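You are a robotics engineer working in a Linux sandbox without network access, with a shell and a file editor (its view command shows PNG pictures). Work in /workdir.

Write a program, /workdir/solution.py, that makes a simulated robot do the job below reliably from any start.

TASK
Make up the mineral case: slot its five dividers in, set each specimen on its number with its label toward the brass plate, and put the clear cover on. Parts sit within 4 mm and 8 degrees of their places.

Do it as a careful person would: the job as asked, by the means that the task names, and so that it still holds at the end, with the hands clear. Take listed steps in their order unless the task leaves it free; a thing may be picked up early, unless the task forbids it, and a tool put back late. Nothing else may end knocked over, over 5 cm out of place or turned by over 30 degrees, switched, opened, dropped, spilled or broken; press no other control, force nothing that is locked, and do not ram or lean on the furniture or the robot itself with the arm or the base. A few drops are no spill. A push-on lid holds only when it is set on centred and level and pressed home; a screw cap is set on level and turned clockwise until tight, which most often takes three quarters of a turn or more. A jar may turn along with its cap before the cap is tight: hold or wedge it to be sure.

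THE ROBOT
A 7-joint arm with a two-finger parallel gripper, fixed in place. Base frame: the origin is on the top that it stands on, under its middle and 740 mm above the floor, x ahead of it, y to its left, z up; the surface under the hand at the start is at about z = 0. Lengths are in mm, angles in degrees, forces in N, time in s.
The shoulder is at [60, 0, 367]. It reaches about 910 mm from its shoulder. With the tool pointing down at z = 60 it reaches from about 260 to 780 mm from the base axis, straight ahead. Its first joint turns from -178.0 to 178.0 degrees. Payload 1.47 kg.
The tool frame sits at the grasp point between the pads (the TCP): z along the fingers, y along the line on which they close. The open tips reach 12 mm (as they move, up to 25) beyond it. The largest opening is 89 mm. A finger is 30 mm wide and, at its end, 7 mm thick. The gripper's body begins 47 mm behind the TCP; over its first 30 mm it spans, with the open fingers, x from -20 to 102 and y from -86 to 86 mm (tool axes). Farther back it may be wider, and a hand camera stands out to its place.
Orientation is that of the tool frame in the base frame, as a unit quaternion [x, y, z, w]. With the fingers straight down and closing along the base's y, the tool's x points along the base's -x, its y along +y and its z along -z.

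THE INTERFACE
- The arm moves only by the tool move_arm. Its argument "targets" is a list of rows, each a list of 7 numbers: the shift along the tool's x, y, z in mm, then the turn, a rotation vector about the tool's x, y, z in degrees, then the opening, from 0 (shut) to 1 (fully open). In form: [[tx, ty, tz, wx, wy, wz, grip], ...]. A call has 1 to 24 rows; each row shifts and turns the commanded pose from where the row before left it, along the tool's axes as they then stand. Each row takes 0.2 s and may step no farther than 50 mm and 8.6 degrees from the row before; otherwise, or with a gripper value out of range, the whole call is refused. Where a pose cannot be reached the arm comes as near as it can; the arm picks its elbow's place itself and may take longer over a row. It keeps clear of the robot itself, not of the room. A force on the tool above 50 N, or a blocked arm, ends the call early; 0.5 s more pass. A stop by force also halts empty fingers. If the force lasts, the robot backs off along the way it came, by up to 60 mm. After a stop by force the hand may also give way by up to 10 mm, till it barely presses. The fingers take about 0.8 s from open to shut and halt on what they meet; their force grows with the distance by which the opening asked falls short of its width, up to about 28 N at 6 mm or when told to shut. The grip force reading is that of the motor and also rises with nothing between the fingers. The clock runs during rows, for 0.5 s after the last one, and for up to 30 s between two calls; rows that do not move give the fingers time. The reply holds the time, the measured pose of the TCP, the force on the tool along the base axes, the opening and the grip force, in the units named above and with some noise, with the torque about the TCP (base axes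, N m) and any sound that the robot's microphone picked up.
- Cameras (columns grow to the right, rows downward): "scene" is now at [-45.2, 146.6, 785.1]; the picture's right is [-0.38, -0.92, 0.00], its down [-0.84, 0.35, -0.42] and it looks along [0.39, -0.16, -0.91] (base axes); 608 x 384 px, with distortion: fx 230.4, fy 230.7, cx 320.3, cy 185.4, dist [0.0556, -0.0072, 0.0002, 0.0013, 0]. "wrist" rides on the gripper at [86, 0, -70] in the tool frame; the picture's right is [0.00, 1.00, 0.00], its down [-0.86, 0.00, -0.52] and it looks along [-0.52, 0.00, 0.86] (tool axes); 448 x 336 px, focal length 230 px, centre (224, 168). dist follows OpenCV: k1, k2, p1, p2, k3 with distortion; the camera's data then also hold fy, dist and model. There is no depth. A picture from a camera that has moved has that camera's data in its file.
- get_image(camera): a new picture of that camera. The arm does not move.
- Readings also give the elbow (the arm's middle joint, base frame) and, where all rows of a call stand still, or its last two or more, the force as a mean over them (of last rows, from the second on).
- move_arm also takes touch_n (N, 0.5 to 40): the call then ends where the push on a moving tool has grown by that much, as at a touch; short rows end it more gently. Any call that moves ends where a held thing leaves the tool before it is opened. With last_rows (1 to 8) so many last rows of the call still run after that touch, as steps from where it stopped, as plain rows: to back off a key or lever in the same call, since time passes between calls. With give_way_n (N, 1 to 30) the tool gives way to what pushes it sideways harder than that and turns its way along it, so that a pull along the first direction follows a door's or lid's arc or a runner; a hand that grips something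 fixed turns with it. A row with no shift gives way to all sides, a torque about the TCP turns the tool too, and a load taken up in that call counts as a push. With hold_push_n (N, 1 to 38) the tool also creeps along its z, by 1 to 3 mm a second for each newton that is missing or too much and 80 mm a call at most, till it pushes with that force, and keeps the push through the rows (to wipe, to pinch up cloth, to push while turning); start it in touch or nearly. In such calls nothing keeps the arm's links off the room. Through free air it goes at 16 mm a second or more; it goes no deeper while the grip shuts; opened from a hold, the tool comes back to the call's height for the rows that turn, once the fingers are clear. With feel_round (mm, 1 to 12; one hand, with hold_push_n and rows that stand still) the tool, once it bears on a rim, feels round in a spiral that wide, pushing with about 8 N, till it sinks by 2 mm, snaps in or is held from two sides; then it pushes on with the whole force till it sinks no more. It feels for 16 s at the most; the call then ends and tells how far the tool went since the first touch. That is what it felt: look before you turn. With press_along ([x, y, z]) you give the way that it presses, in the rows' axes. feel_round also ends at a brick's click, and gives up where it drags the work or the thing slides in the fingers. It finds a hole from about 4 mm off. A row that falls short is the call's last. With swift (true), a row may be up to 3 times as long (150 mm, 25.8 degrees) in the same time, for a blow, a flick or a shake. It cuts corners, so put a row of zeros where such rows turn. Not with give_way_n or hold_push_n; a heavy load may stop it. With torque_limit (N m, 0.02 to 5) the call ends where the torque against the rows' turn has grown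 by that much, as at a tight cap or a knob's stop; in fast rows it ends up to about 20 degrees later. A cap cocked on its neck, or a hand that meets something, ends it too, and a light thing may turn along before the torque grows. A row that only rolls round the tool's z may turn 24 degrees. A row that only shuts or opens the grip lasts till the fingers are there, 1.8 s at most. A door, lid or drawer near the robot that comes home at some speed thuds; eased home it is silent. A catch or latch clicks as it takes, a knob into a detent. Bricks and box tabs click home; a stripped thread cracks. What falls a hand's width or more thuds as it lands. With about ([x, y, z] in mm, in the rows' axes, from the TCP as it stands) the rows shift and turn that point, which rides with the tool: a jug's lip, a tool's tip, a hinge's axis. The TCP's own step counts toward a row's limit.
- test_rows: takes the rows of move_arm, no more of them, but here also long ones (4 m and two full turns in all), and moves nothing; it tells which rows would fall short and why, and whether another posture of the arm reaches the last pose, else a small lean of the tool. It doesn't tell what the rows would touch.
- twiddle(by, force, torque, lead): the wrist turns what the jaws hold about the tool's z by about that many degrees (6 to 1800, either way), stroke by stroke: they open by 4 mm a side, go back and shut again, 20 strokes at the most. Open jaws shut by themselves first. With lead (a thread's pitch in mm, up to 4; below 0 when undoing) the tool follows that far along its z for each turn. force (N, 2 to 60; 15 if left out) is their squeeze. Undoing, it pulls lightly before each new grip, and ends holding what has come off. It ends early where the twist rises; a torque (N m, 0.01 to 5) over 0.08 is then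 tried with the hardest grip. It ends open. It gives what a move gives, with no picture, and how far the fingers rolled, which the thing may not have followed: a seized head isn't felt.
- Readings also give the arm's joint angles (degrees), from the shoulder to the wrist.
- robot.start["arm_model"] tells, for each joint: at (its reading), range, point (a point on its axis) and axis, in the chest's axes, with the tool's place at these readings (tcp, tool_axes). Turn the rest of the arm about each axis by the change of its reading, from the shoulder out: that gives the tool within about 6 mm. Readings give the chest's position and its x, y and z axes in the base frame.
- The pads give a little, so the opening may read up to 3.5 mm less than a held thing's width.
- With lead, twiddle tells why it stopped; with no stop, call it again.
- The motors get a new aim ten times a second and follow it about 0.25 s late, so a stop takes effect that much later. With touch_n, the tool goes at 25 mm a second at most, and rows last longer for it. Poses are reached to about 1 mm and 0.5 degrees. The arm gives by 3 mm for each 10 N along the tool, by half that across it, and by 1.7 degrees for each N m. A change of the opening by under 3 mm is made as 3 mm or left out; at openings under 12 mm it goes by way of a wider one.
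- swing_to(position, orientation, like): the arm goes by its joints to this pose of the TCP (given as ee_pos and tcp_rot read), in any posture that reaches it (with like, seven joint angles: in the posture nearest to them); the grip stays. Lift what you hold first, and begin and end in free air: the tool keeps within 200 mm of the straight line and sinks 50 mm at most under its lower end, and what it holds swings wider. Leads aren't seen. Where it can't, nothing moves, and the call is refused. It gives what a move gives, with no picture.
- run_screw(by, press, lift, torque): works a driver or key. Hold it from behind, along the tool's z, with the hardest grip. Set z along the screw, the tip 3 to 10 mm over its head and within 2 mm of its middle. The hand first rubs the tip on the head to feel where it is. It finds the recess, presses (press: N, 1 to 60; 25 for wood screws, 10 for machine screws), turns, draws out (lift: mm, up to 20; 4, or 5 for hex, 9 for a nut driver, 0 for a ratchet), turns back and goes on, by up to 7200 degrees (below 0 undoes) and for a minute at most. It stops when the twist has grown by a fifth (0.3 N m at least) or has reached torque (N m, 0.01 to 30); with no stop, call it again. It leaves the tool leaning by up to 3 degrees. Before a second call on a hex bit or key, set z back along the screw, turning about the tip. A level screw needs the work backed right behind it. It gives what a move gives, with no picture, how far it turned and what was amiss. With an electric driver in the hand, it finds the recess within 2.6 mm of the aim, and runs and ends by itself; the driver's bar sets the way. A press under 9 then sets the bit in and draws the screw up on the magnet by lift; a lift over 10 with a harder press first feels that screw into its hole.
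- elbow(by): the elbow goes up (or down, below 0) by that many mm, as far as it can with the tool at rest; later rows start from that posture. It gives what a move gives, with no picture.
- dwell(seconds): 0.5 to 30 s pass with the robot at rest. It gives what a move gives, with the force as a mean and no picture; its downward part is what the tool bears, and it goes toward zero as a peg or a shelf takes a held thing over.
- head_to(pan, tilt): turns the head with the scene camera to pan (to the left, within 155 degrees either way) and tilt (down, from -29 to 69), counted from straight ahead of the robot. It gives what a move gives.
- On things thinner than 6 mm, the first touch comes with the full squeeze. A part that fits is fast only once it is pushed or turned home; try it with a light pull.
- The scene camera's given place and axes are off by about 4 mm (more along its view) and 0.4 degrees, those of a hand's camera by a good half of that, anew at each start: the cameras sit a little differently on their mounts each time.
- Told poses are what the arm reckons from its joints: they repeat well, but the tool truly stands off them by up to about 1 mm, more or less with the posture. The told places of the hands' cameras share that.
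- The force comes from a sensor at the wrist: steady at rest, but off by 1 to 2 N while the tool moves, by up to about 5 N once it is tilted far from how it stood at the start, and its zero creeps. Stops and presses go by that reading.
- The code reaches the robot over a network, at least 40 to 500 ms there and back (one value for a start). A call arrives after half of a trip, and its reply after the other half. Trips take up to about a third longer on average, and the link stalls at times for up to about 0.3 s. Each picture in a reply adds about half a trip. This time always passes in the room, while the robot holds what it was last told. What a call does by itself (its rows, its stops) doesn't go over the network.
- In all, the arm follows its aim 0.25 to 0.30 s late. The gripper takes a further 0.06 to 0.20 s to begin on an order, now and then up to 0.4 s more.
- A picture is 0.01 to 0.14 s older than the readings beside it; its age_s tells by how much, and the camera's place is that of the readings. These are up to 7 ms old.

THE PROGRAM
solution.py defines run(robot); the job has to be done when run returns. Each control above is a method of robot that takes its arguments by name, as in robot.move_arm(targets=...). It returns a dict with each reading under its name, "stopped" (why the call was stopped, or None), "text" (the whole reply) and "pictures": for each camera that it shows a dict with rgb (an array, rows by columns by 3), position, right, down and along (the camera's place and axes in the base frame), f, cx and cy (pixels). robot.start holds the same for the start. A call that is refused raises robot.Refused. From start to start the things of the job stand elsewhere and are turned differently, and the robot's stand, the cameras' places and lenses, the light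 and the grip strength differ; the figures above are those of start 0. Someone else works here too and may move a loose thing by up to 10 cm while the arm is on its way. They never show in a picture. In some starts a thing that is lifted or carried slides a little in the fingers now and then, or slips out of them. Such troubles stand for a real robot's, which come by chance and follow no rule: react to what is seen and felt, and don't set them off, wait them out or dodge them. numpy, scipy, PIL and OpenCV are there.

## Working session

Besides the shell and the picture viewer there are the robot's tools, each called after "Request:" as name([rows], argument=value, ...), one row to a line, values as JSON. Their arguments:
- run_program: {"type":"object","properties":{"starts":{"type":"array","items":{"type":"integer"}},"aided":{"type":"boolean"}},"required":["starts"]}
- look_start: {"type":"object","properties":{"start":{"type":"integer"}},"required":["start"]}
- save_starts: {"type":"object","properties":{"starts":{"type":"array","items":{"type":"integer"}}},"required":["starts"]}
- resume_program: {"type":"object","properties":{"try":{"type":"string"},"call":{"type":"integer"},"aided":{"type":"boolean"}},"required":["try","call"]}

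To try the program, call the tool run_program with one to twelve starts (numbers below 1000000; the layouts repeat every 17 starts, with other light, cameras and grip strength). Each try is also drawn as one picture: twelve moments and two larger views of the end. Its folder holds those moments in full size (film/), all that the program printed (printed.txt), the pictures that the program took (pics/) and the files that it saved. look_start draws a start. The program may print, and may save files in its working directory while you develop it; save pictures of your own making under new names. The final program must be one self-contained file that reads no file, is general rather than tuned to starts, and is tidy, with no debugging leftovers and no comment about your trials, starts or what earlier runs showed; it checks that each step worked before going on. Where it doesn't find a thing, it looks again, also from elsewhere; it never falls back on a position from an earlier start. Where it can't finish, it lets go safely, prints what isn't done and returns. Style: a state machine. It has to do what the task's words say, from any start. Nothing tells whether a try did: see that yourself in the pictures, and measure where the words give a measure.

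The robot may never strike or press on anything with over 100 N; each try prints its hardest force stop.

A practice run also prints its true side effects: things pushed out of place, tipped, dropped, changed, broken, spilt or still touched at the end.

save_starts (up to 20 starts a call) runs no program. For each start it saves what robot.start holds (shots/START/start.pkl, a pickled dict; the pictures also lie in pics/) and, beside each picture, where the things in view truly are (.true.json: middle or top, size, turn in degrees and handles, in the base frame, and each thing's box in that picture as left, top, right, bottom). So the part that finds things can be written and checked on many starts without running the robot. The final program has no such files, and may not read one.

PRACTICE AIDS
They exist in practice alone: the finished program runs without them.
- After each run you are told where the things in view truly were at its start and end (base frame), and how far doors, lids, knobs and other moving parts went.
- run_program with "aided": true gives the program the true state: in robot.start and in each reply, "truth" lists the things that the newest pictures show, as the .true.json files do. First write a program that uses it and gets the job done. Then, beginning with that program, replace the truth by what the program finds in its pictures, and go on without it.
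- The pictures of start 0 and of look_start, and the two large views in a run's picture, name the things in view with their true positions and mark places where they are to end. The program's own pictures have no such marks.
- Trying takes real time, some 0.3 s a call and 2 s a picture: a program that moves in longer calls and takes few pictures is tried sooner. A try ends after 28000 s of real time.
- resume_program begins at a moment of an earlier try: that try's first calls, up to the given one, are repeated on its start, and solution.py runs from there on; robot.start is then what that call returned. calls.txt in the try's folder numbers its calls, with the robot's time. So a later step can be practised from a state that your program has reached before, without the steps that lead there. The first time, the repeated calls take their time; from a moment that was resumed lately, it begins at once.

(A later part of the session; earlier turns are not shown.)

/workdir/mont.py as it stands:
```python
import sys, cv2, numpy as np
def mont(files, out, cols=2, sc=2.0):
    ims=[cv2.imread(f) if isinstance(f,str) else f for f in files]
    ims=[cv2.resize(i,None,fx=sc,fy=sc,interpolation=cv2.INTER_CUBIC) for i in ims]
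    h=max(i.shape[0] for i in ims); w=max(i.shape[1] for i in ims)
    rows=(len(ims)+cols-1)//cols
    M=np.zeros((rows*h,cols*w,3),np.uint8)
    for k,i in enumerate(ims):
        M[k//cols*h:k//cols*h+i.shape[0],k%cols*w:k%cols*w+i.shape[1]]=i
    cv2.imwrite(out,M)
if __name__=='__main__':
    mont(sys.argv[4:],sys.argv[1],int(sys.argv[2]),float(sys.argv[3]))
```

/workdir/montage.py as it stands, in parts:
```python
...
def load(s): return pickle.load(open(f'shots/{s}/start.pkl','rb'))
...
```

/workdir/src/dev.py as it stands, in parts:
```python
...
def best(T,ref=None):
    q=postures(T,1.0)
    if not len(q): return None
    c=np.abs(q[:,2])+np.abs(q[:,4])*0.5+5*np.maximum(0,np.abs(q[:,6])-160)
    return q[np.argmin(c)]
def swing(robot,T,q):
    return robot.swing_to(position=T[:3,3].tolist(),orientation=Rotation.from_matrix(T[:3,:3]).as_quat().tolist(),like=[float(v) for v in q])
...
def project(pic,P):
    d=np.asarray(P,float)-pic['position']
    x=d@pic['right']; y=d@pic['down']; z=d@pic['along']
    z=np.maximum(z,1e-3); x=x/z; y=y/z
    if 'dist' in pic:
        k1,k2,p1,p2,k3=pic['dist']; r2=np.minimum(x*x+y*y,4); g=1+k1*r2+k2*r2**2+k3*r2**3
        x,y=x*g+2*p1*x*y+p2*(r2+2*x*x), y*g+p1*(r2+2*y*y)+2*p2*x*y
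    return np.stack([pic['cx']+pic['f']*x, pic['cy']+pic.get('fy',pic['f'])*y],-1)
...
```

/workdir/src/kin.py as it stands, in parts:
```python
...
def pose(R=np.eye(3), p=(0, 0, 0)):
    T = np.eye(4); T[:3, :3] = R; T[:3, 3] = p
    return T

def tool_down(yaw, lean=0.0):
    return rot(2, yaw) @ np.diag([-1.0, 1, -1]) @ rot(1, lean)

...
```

View /workdir/view/a.png

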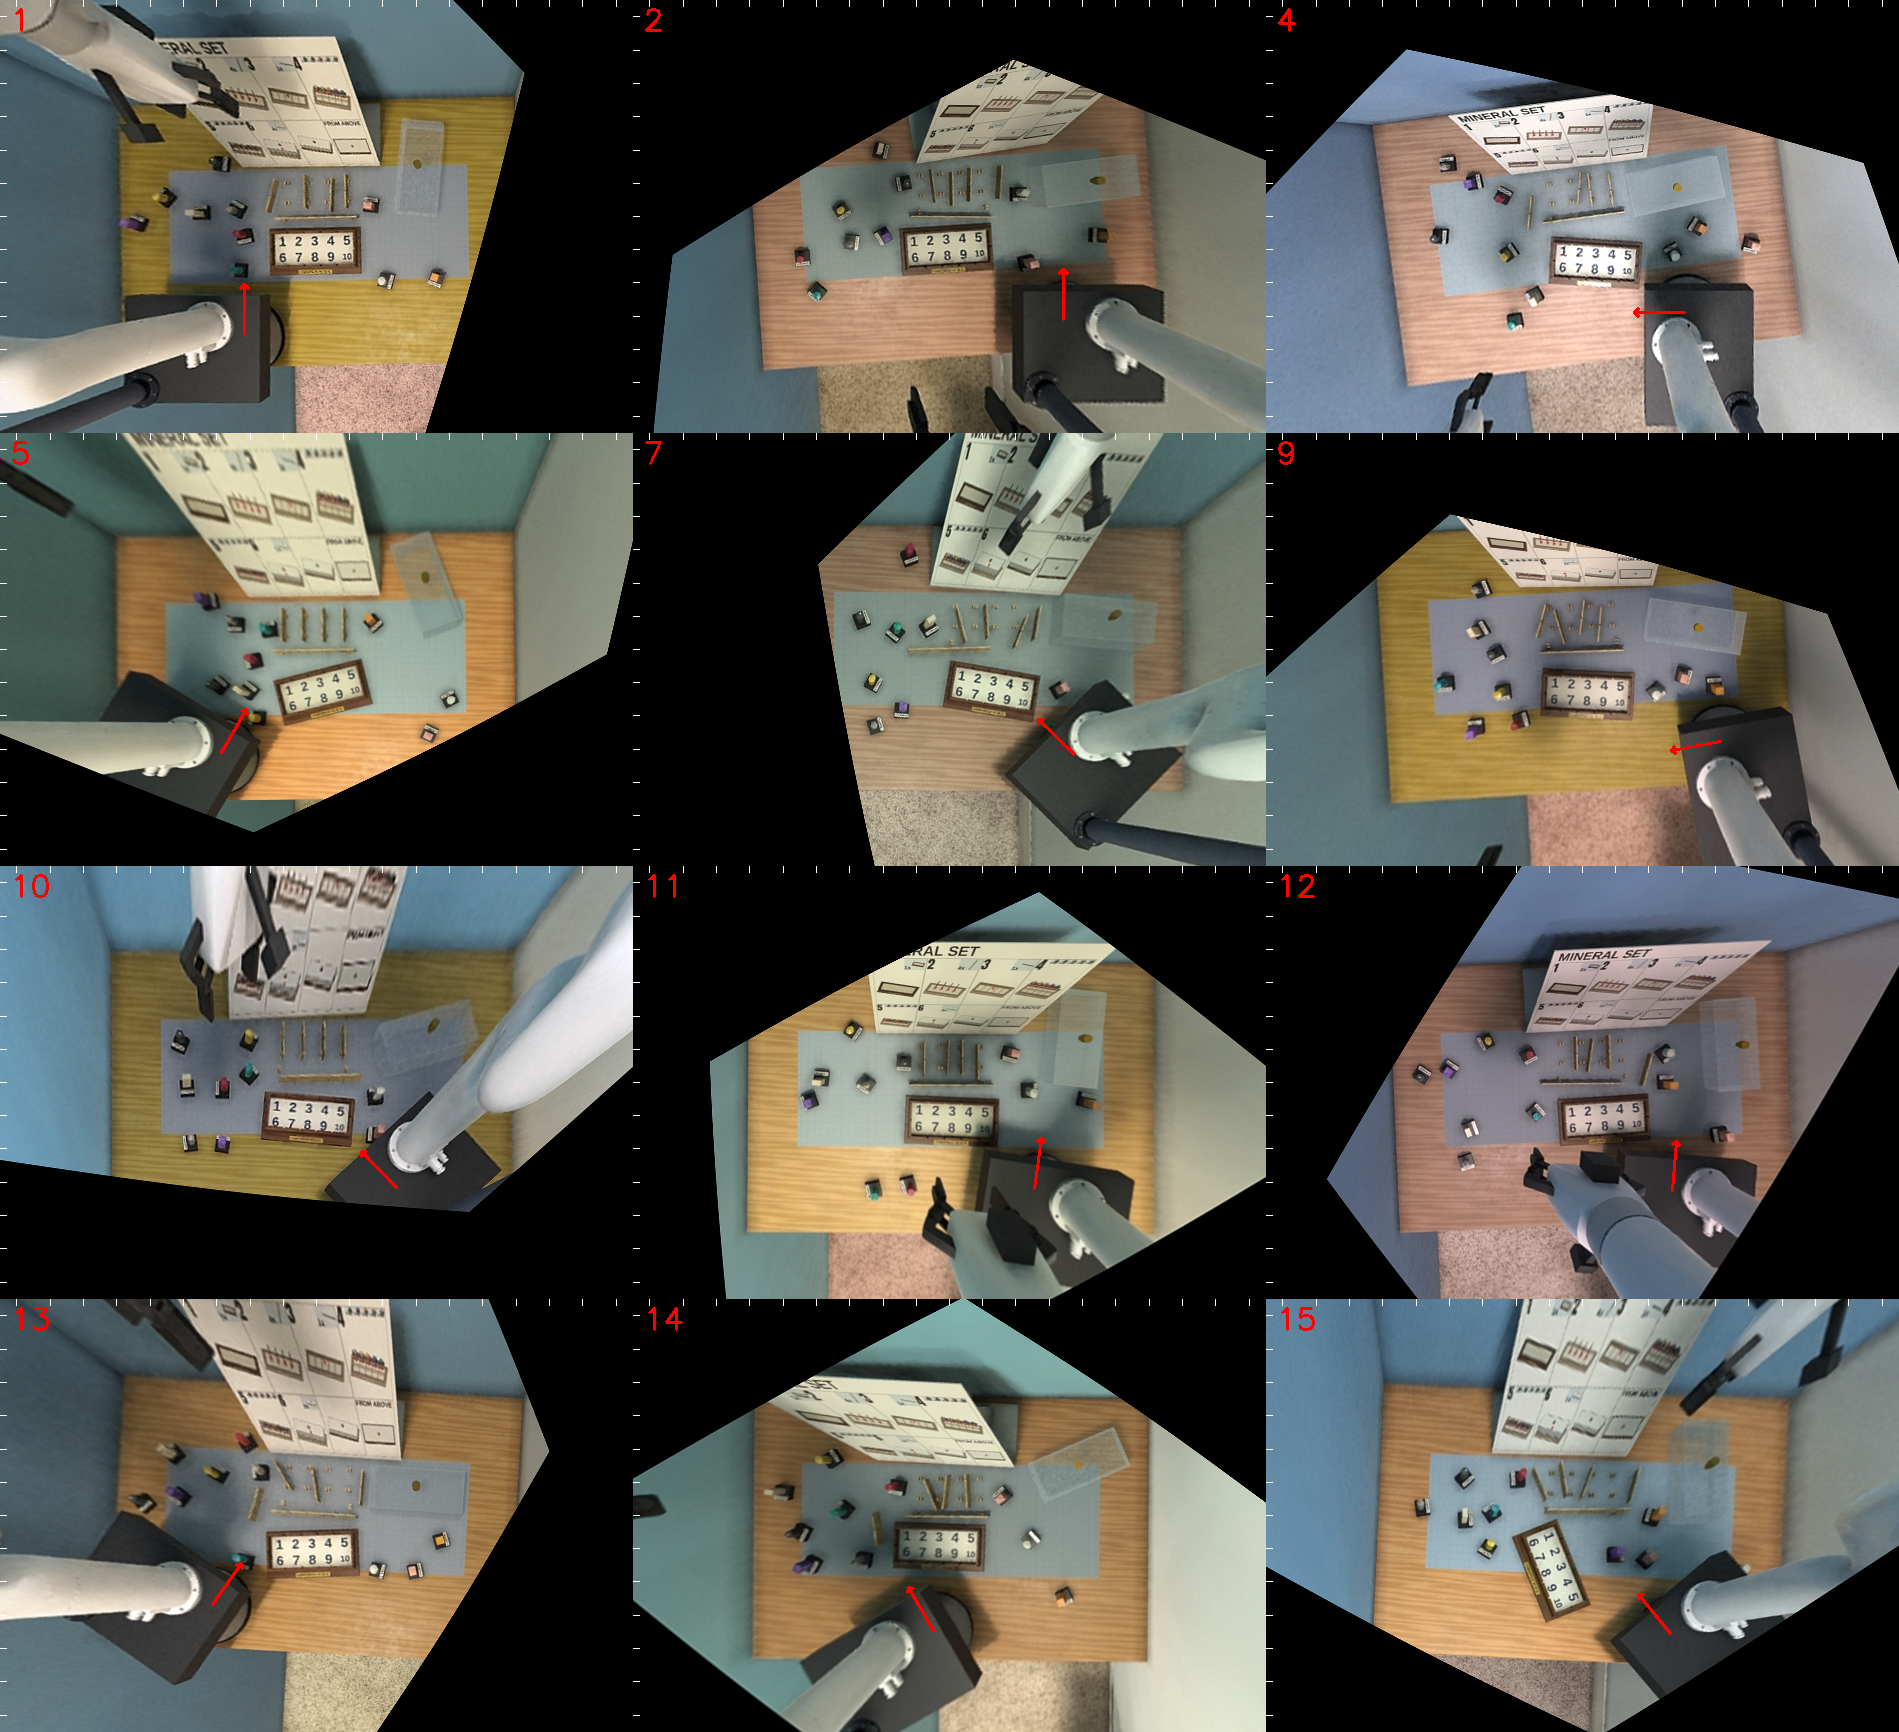

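```bash
cd /workdir
cat >> src/dev.py <<'E'
def tcp(r): return pose(Rotation.from_quat(r['tcp_rot']).as_matrix(),r['ee_pos'])
def rows_to(T0,T1,grip,step=45,turn=8):
    D=np.linalg.inv(T0)@T1; w=Rotation.from_matrix(D[:3,:3]).as_rotvec(degrees=True)
    n=int(max(1,np.ceil(np.linalg.norm(D[:3,3])/step),np.ceil(np.linalg.norm(w)/turn)))
    return [[float(v) for v in list(Rotation.from_rotvec(-w*k/n,degrees=True).apply(D[:3,3]/n))+list(w/n)+[grip]] for k in range(n)]
E
cat > solution.py <<'E'
import sys; sys.path.insert(0,'/workdir/src')
from dev import *
def run(robot):
    f=open('log.txt','w'); np.set_printoptions(precision=1,suppress=True,linewidth=200)
    pics=[]
    def shot(r,cam):
        g=robot.get_image(camera=cam); pics.append((r,g['pictures'][cam]))
    def go(T,q=None):
        q=best(T) if q is None else q; r=swing(robot,T,q); print('swing',q,np.array(r['joint angles']),r['t'],r['stopped'],tcp(r)[:3,3]-T[:3,3],file=f); return r
    s=robot.start['pictures']['scene']
    c=s['position']+s['along']*330
    for name,R in (('front',np.stack([-s['along'],-s['right'],s['down']],1)),('side',np.stack([s['right'],-s['along'],s['down']],1))):
        if np.linalg.det(R)<0: R[:,1]*=-1
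        T=pose(R,c+s['down']*110)
        try: r=go(T)
        except Exception as e: print(e,file=f); continue
        for g in ((1,0.27,0) if name=='front' else (0.27,)):
            r=robot.move_arm(targets=[[0,0,0,0,0,0,g]]); print(g,r['finger_gap'],r['grasp_force'],r['t'],file=f); shot(r,'scene')
    go(pose(tool_down(180),[330,200,250]))
    T=pose(tool_down(180),[190,520,60]); r=go(T)
    for g in (1,0.5,0.27,0.15,0):
        r=robot.move_arm(targets=[[0,0,0,0,0,0,g]]); shot(r,'wrist')
        r=robot.move_arm(targets=[[0,0,25,0,0,0,g]])
        r=robot.move_arm(targets=[[0,0,2,0,0,0,g]]*24,touch_n=3)
        print(g,r['finger_gap'],r['ee_pos'],r['wrist_force'],r['stopped'],r['t'],file=f)
        r=robot.dwell(seconds=0.5); print('   ',r['ee_pos'],r['wrist_force'],file=f)
        r=robot.move_arm(targets=[[0,0,-20,0,0,0,g]]);print('   ',r['ee_pos'],r['wrist_force'],file=f)
        r=go(T)
    for T1 in (pose(tool_down(180),[330,330,100]),pose(tool_down(270),[330,330,100]),pose(tool_down(270),[330,0,100]),pose(tool_down(180,-20),[230,0,100]),pose(tool_down(150,20),[500,450,100])):
        r=robot.move_arm(targets=rows_to(tcp(r),T1,1)); print('rows',np.array(r['joint angles']),r['t'],r['stopped'],tcp(r)[:3,3]-T1[:3,3],file=f)
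        shot(r,'scene')
    pickle.dump(pics,open('pics.pkl','wb'))
    f.close()
E
```

```text
(no output)
```

Request:
run_program(starts=[16])

```text
start 16: the program ran to its end; ended at 74 s after 57 calls; force stops 0; side effects: none; picture: runs/007_start16/film.png
truly, at the start (base frame, mm): mineral case middle [236.0, 275.0, 1.0], turned -88.0 degrees; short divider middle [450.0, 364.0, 1.0], turned -3.0 degrees; short divider middle [444.0, 282.0, 1.0], turned 4.0 degrees; short divider middle [434.0, 223.0, 1.0], turned 0.0 degrees; short divider middle [438.0, 184.0, 1.0], turned -3.0 degrees; long divider middle [351.0, 287.0, 1.0], turned -97.0 degrees; talc specimen middle [410.0, 126.0, 10.0], turned 131.0 degrees; gypsum specimen middle [289.0, 602.0, 10.0], turned -177.0 degrees; calcite specimen middle [127.0, -160.0, 9.0], turned -85.0 degrees; fluorite specimen middle [407.0, 548.0, 9.0], turned 91.0 degrees; apatite specimen middle [512.0, 515.0, 10.0], turned 56.0 degrees; feldspar specimen middle [290.0, 63.0, 10.0], turned 100.0 degrees; quartz specimen middle [439.0, 414.0, 11.0], turned 47.0 degrees; topaz specimen middle [490.0, 600.0, 11.0], turned -112.0 degrees; corundum specimen middle [313.0, 461.0, 10.0], turned 146.0 degrees; diamond specimen middle [226.0, 727.0, 9.0], turned 63.0 degrees
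truly, at the end (base frame, mm): mineral case middle [236.0, 275.0, 1.0], turned -88.0 degrees; short divider middle [450.0, 364.0, 1.0], turned -3.0 degrees; short divider middle [444.0, 282.0, 1.0], turned 4.0 degrees; short divider middle [434.0, 223.0, 1.0], turned 0.0 degrees; long divider middle [351.0, 287.0, 1.0], turned -97.0 degrees; gypsum specimen middle [289.0, 602.0, 10.0], turned -177.0 degrees; fluorite specimen middle [407.0, 548.0, 9.0], turned 91.0 degrees; apatite specimen middle [512.0, 515.0, 10.0], turned 56.0 degrees; quartz specimen middle [439.0, 414.0, 11.0], turned 47.0 degrees; topaz specimen middle [490.0, 600.0, 11.0], turned -112.0 degrees; corundum specimen middle [313.0, 461.0, 10.0], turned 146.0 degrees; diamond specimen middle [226.0, 727.0, 9.0], turned 63.0 degrees; case cover middle [453.0, -96.0, 25.0], turned -124.0 degrees; mineral leaflet middle [623.0, 261.0, 118.0], turned -95.0 degrees
```

```bash
cd /workdir; cat runs/007_start16/log.txt; python3 - <<'E'
import pickle,sys
sys.path.insert(0,'/workdir')
from mont import mont
P=pickle.load(open('runs/007_start16/pics.pkl','rb'))
mont([p['rgb'][...,::-1] for r,p in P[:4]],'view/a.png',2,1.5)
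E
```

```text
swing [ 58.9  13.7   1.2 138.4  11.6 -44.3  -6. ] [ 61.4  13.7  -1.3 138.4  11.6 -44.   -5.4] 3.4 None [-0.2  0.1 -0.5]
1 88.9 0.1 4.3
0.27 24.4 0.1 6.1
0 0.0 21.1 7.5
swing [ 58.9  13.7   1.2 138.4  11.6 -44.3 -96. ] [ 59.1  13.8   1.1 138.4  12.  -44.3 -96.2] 10.3 None [ 0.4 -0.2 -0.4]
0.27 24.0 0.2 11.6
swing [ 37.9 -20.   -1.3 150.5  -0.6  49.5  37. ] [ 34.6 -20.1   2.  150.6   0.8  49.4  36. ] 15.1 None [-0.6  0.3 -0.1]
swing [ 75.9  38.1   0.  112.   -0.1  29.9  76. ] [ 75.8  38.3   0.2 111.8  -0.4  30.   76.3] 17.1 None [ 0.   0.4 -0.8]
1 88.9 [189.8, 520.5, 3.4] [0.2, 0.0, 0.6] stopped in row 18: the force on the tool changed by as much as was asked; the commanded pose now lies on the row's line, as far along as the tool got 23.9
    [189.8, 520.4, 3.4] [0.2, -0.3, 0.3]
    [190.0, 519.6, 23.7] [0.1, -0.3, -0.4]
swing [ 75.9  38.1   0.  112.   -0.1  29.9  76. ] [ 75.7  38.1   0.3 112.1  -0.4  29.8  76.2] 26.9 None [ 0.1 -0.5 -0.4]
0.5 45.1 [190.2, 520.0, 14.9] [0.4, 0.2, -0.2] stopped in row 12: the force on the tool changed by as much as was asked; the commanded pose now lies on the row's line, as far along as the tool got 32.4
    [190.2, 519.9, 15.0] [0.3, 0.2, -0.3]
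    [189.7, 520.3, 34.6] [-0.1, -0.6, -0.4]
swing [ 75.9  38.1   0.  112.   -0.1  29.9  76. ] [ 75.6  38.1   0.3 112.1  -0.4  29.8  76.1] 35.4 None [ 0.3 -0.3 -0.4]
0.27 24.0 [190.1, 520.5, 16.5] [-0.1, -0.1, 0.1] stopped in row 11: the force on the tool changed by as much as was asked; the commanded pose now lies on the row's line, as far along as the tool got 40.6
    [190.1, 520.5, 16.5] [-0.1, 0.1, 0.0]
    [190.0, 519.2, 36.1] [0.2, 0.0, -0.6]
swing [ 75.9  38.1   0.  112.   -0.1  29.9  76. ] [ 75.7  38.    0.3 112.2  -0.4  29.8  76.2] 43.6 None [-0.4 -0.4  0. ]
0.15 12.8 [189.9, 519.9, 16.4] [0.3, 0.0, 0.1] stopped in row 11: the force on the tool changed by as much as was asked; the commanded pose now lies on the row's line, as far along as the tool got 48.7
    [189.9, 519.8, 16.4] [0.2, -0.2, -0.1]
    [189.9, 519.9, 36.8] [-0.2, -0.1, -0.6]
swing [ 75.9  38.1   0.  112.   -0.1  29.9  76. ] [ 75.6  38.1   0.3 112.2  -0.4  29.7  76.2] 51.7 None [-0.4 -0.2  0. ]
0 0.0 [189.8, 519.8, 15.7] [0.4, 0.1, -0.2] stopped in row 12: the force on the tool changed by as much as was asked; the commanded pose now lies on the row's line, as far along as the tool got 56.7
    [189.8, 519.8, 15.7] [0.3, 0.1, 0.0]
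    [190.1, 519.7, 34.9] [0.0, 0.1, 0.1]
swing [ 75.9  38.1   0.  112.   -0.1  29.9  76. ] [ 75.6  38.    0.4 112.3  -0.4  29.6  76.1] 59.7 None [-0.2 -0.6 -0.4]
rows [ 52.6  18.   -1.7 138.1   1.4  23.7  49.7] 61.7 None [-0.4  0.3  0.7]
rows [ 34.3  19.1  15.2 137.6 -12.5  24.7 -30. ] 65.1 None [-0.5  0.5 -0.2]
rows [  0.9  -2.7  -1.  169.5   0.3  13.2 -90.1] 67.5 None [-1.9 -0.1 -0.4]
rows [ -6.2  -8.2   7.  171.5   1.9  36.6  -1.1] 70.7 None [0.7 0.4 0.8]
rows [ 49.4  46.9   2.2  89.1 -31.   45.3 102.9] 74.1 None [-1.7  0.7 -1.4]
```

View /workdir/view/a.png

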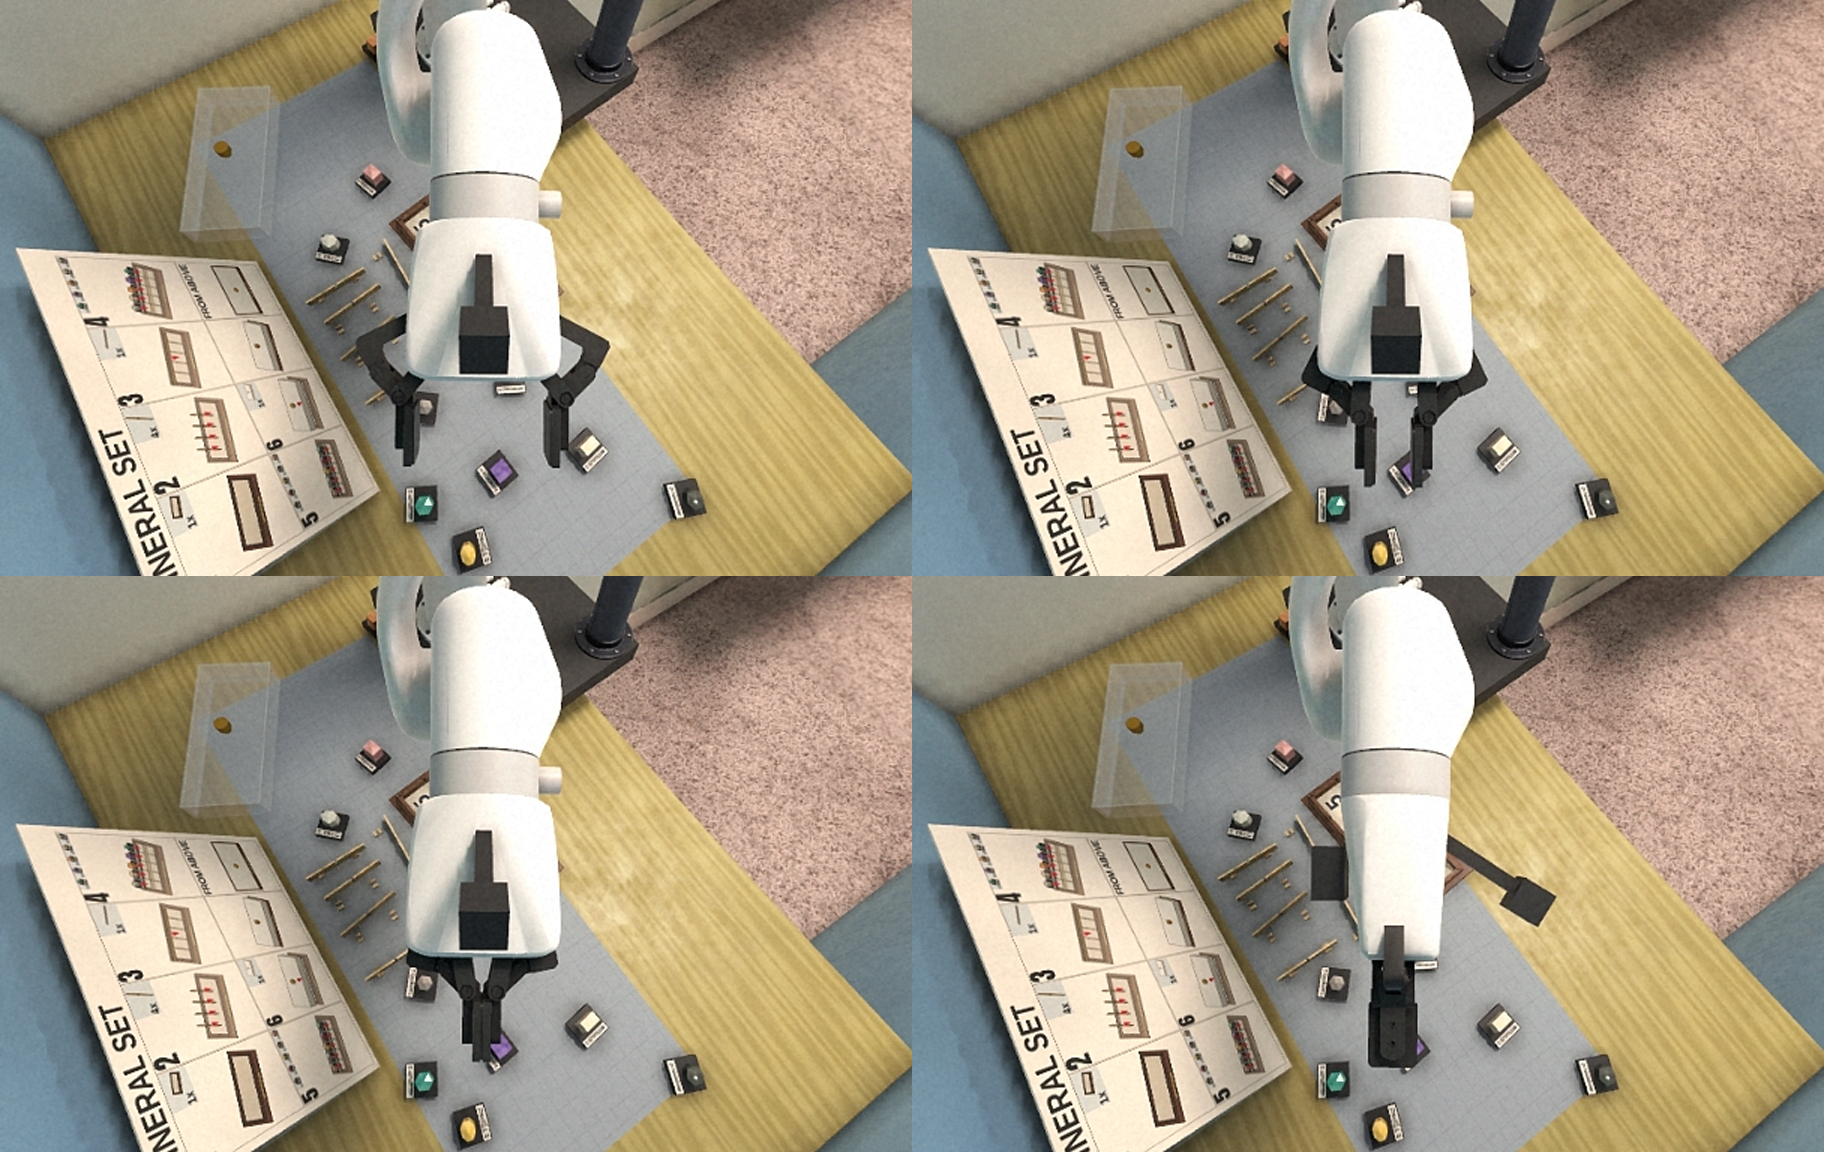

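```bash
cd /workdir; cat > t1.py <<'E'
import sys; sys.path.insert(0,'src')
from dev import *
from mont import mont
ims=[]
for s in (2,4,7,8,14,16):
    d=pickle.load(open(f'shots/{s}/start.pkl','rb')); p=d['pictures']['scene']
    c=project(p,[0,0,100]); x0,y0=int(max(c[0]-100,0)),int(max(c[1]-80,0))
    im=cv2.resize(p['rgb'][y0:y0+160,x0:x0+200],None,fx=3,fy=3,interpolation=cv2.INTER_CUBIC)
    im=(255*(im/255.)**0.7).astype(np.uint8)
    def poly(P,col):
        uv=(project(p,P)-[x0,y0])*3; cv2.polylines(im,[np.int32(uv*16)],True,col,1,cv2.LINE_AA,4)
    X0,X1,Y0,Y1=-150,125,-125,160
    for z in (100,75): poly([[X0,Y0,z],[X1,Y0,z],[X1,Y1,z],[X0,Y1,z]],(255,0,0))
    a=np.linspace(0,6.28,40)
    poly(np.stack([115*np.cos(a),115*np.sin(a),0*a],1),(0,255,0))
    for z in (100,250): poly(np.stack([60+50*np.cos(a),50*np.sin(a),0*a+z],1),(0,255,255)); poly(np.stack([-105+22*np.cos(a),120+22*np.sin(a),0*a+z],1),(255,255,0))
    ims.append(im[...,::-1])
mont(ims,'view/a.png',3,1)
E
python3 t1.py
```

```text
(no output)
```

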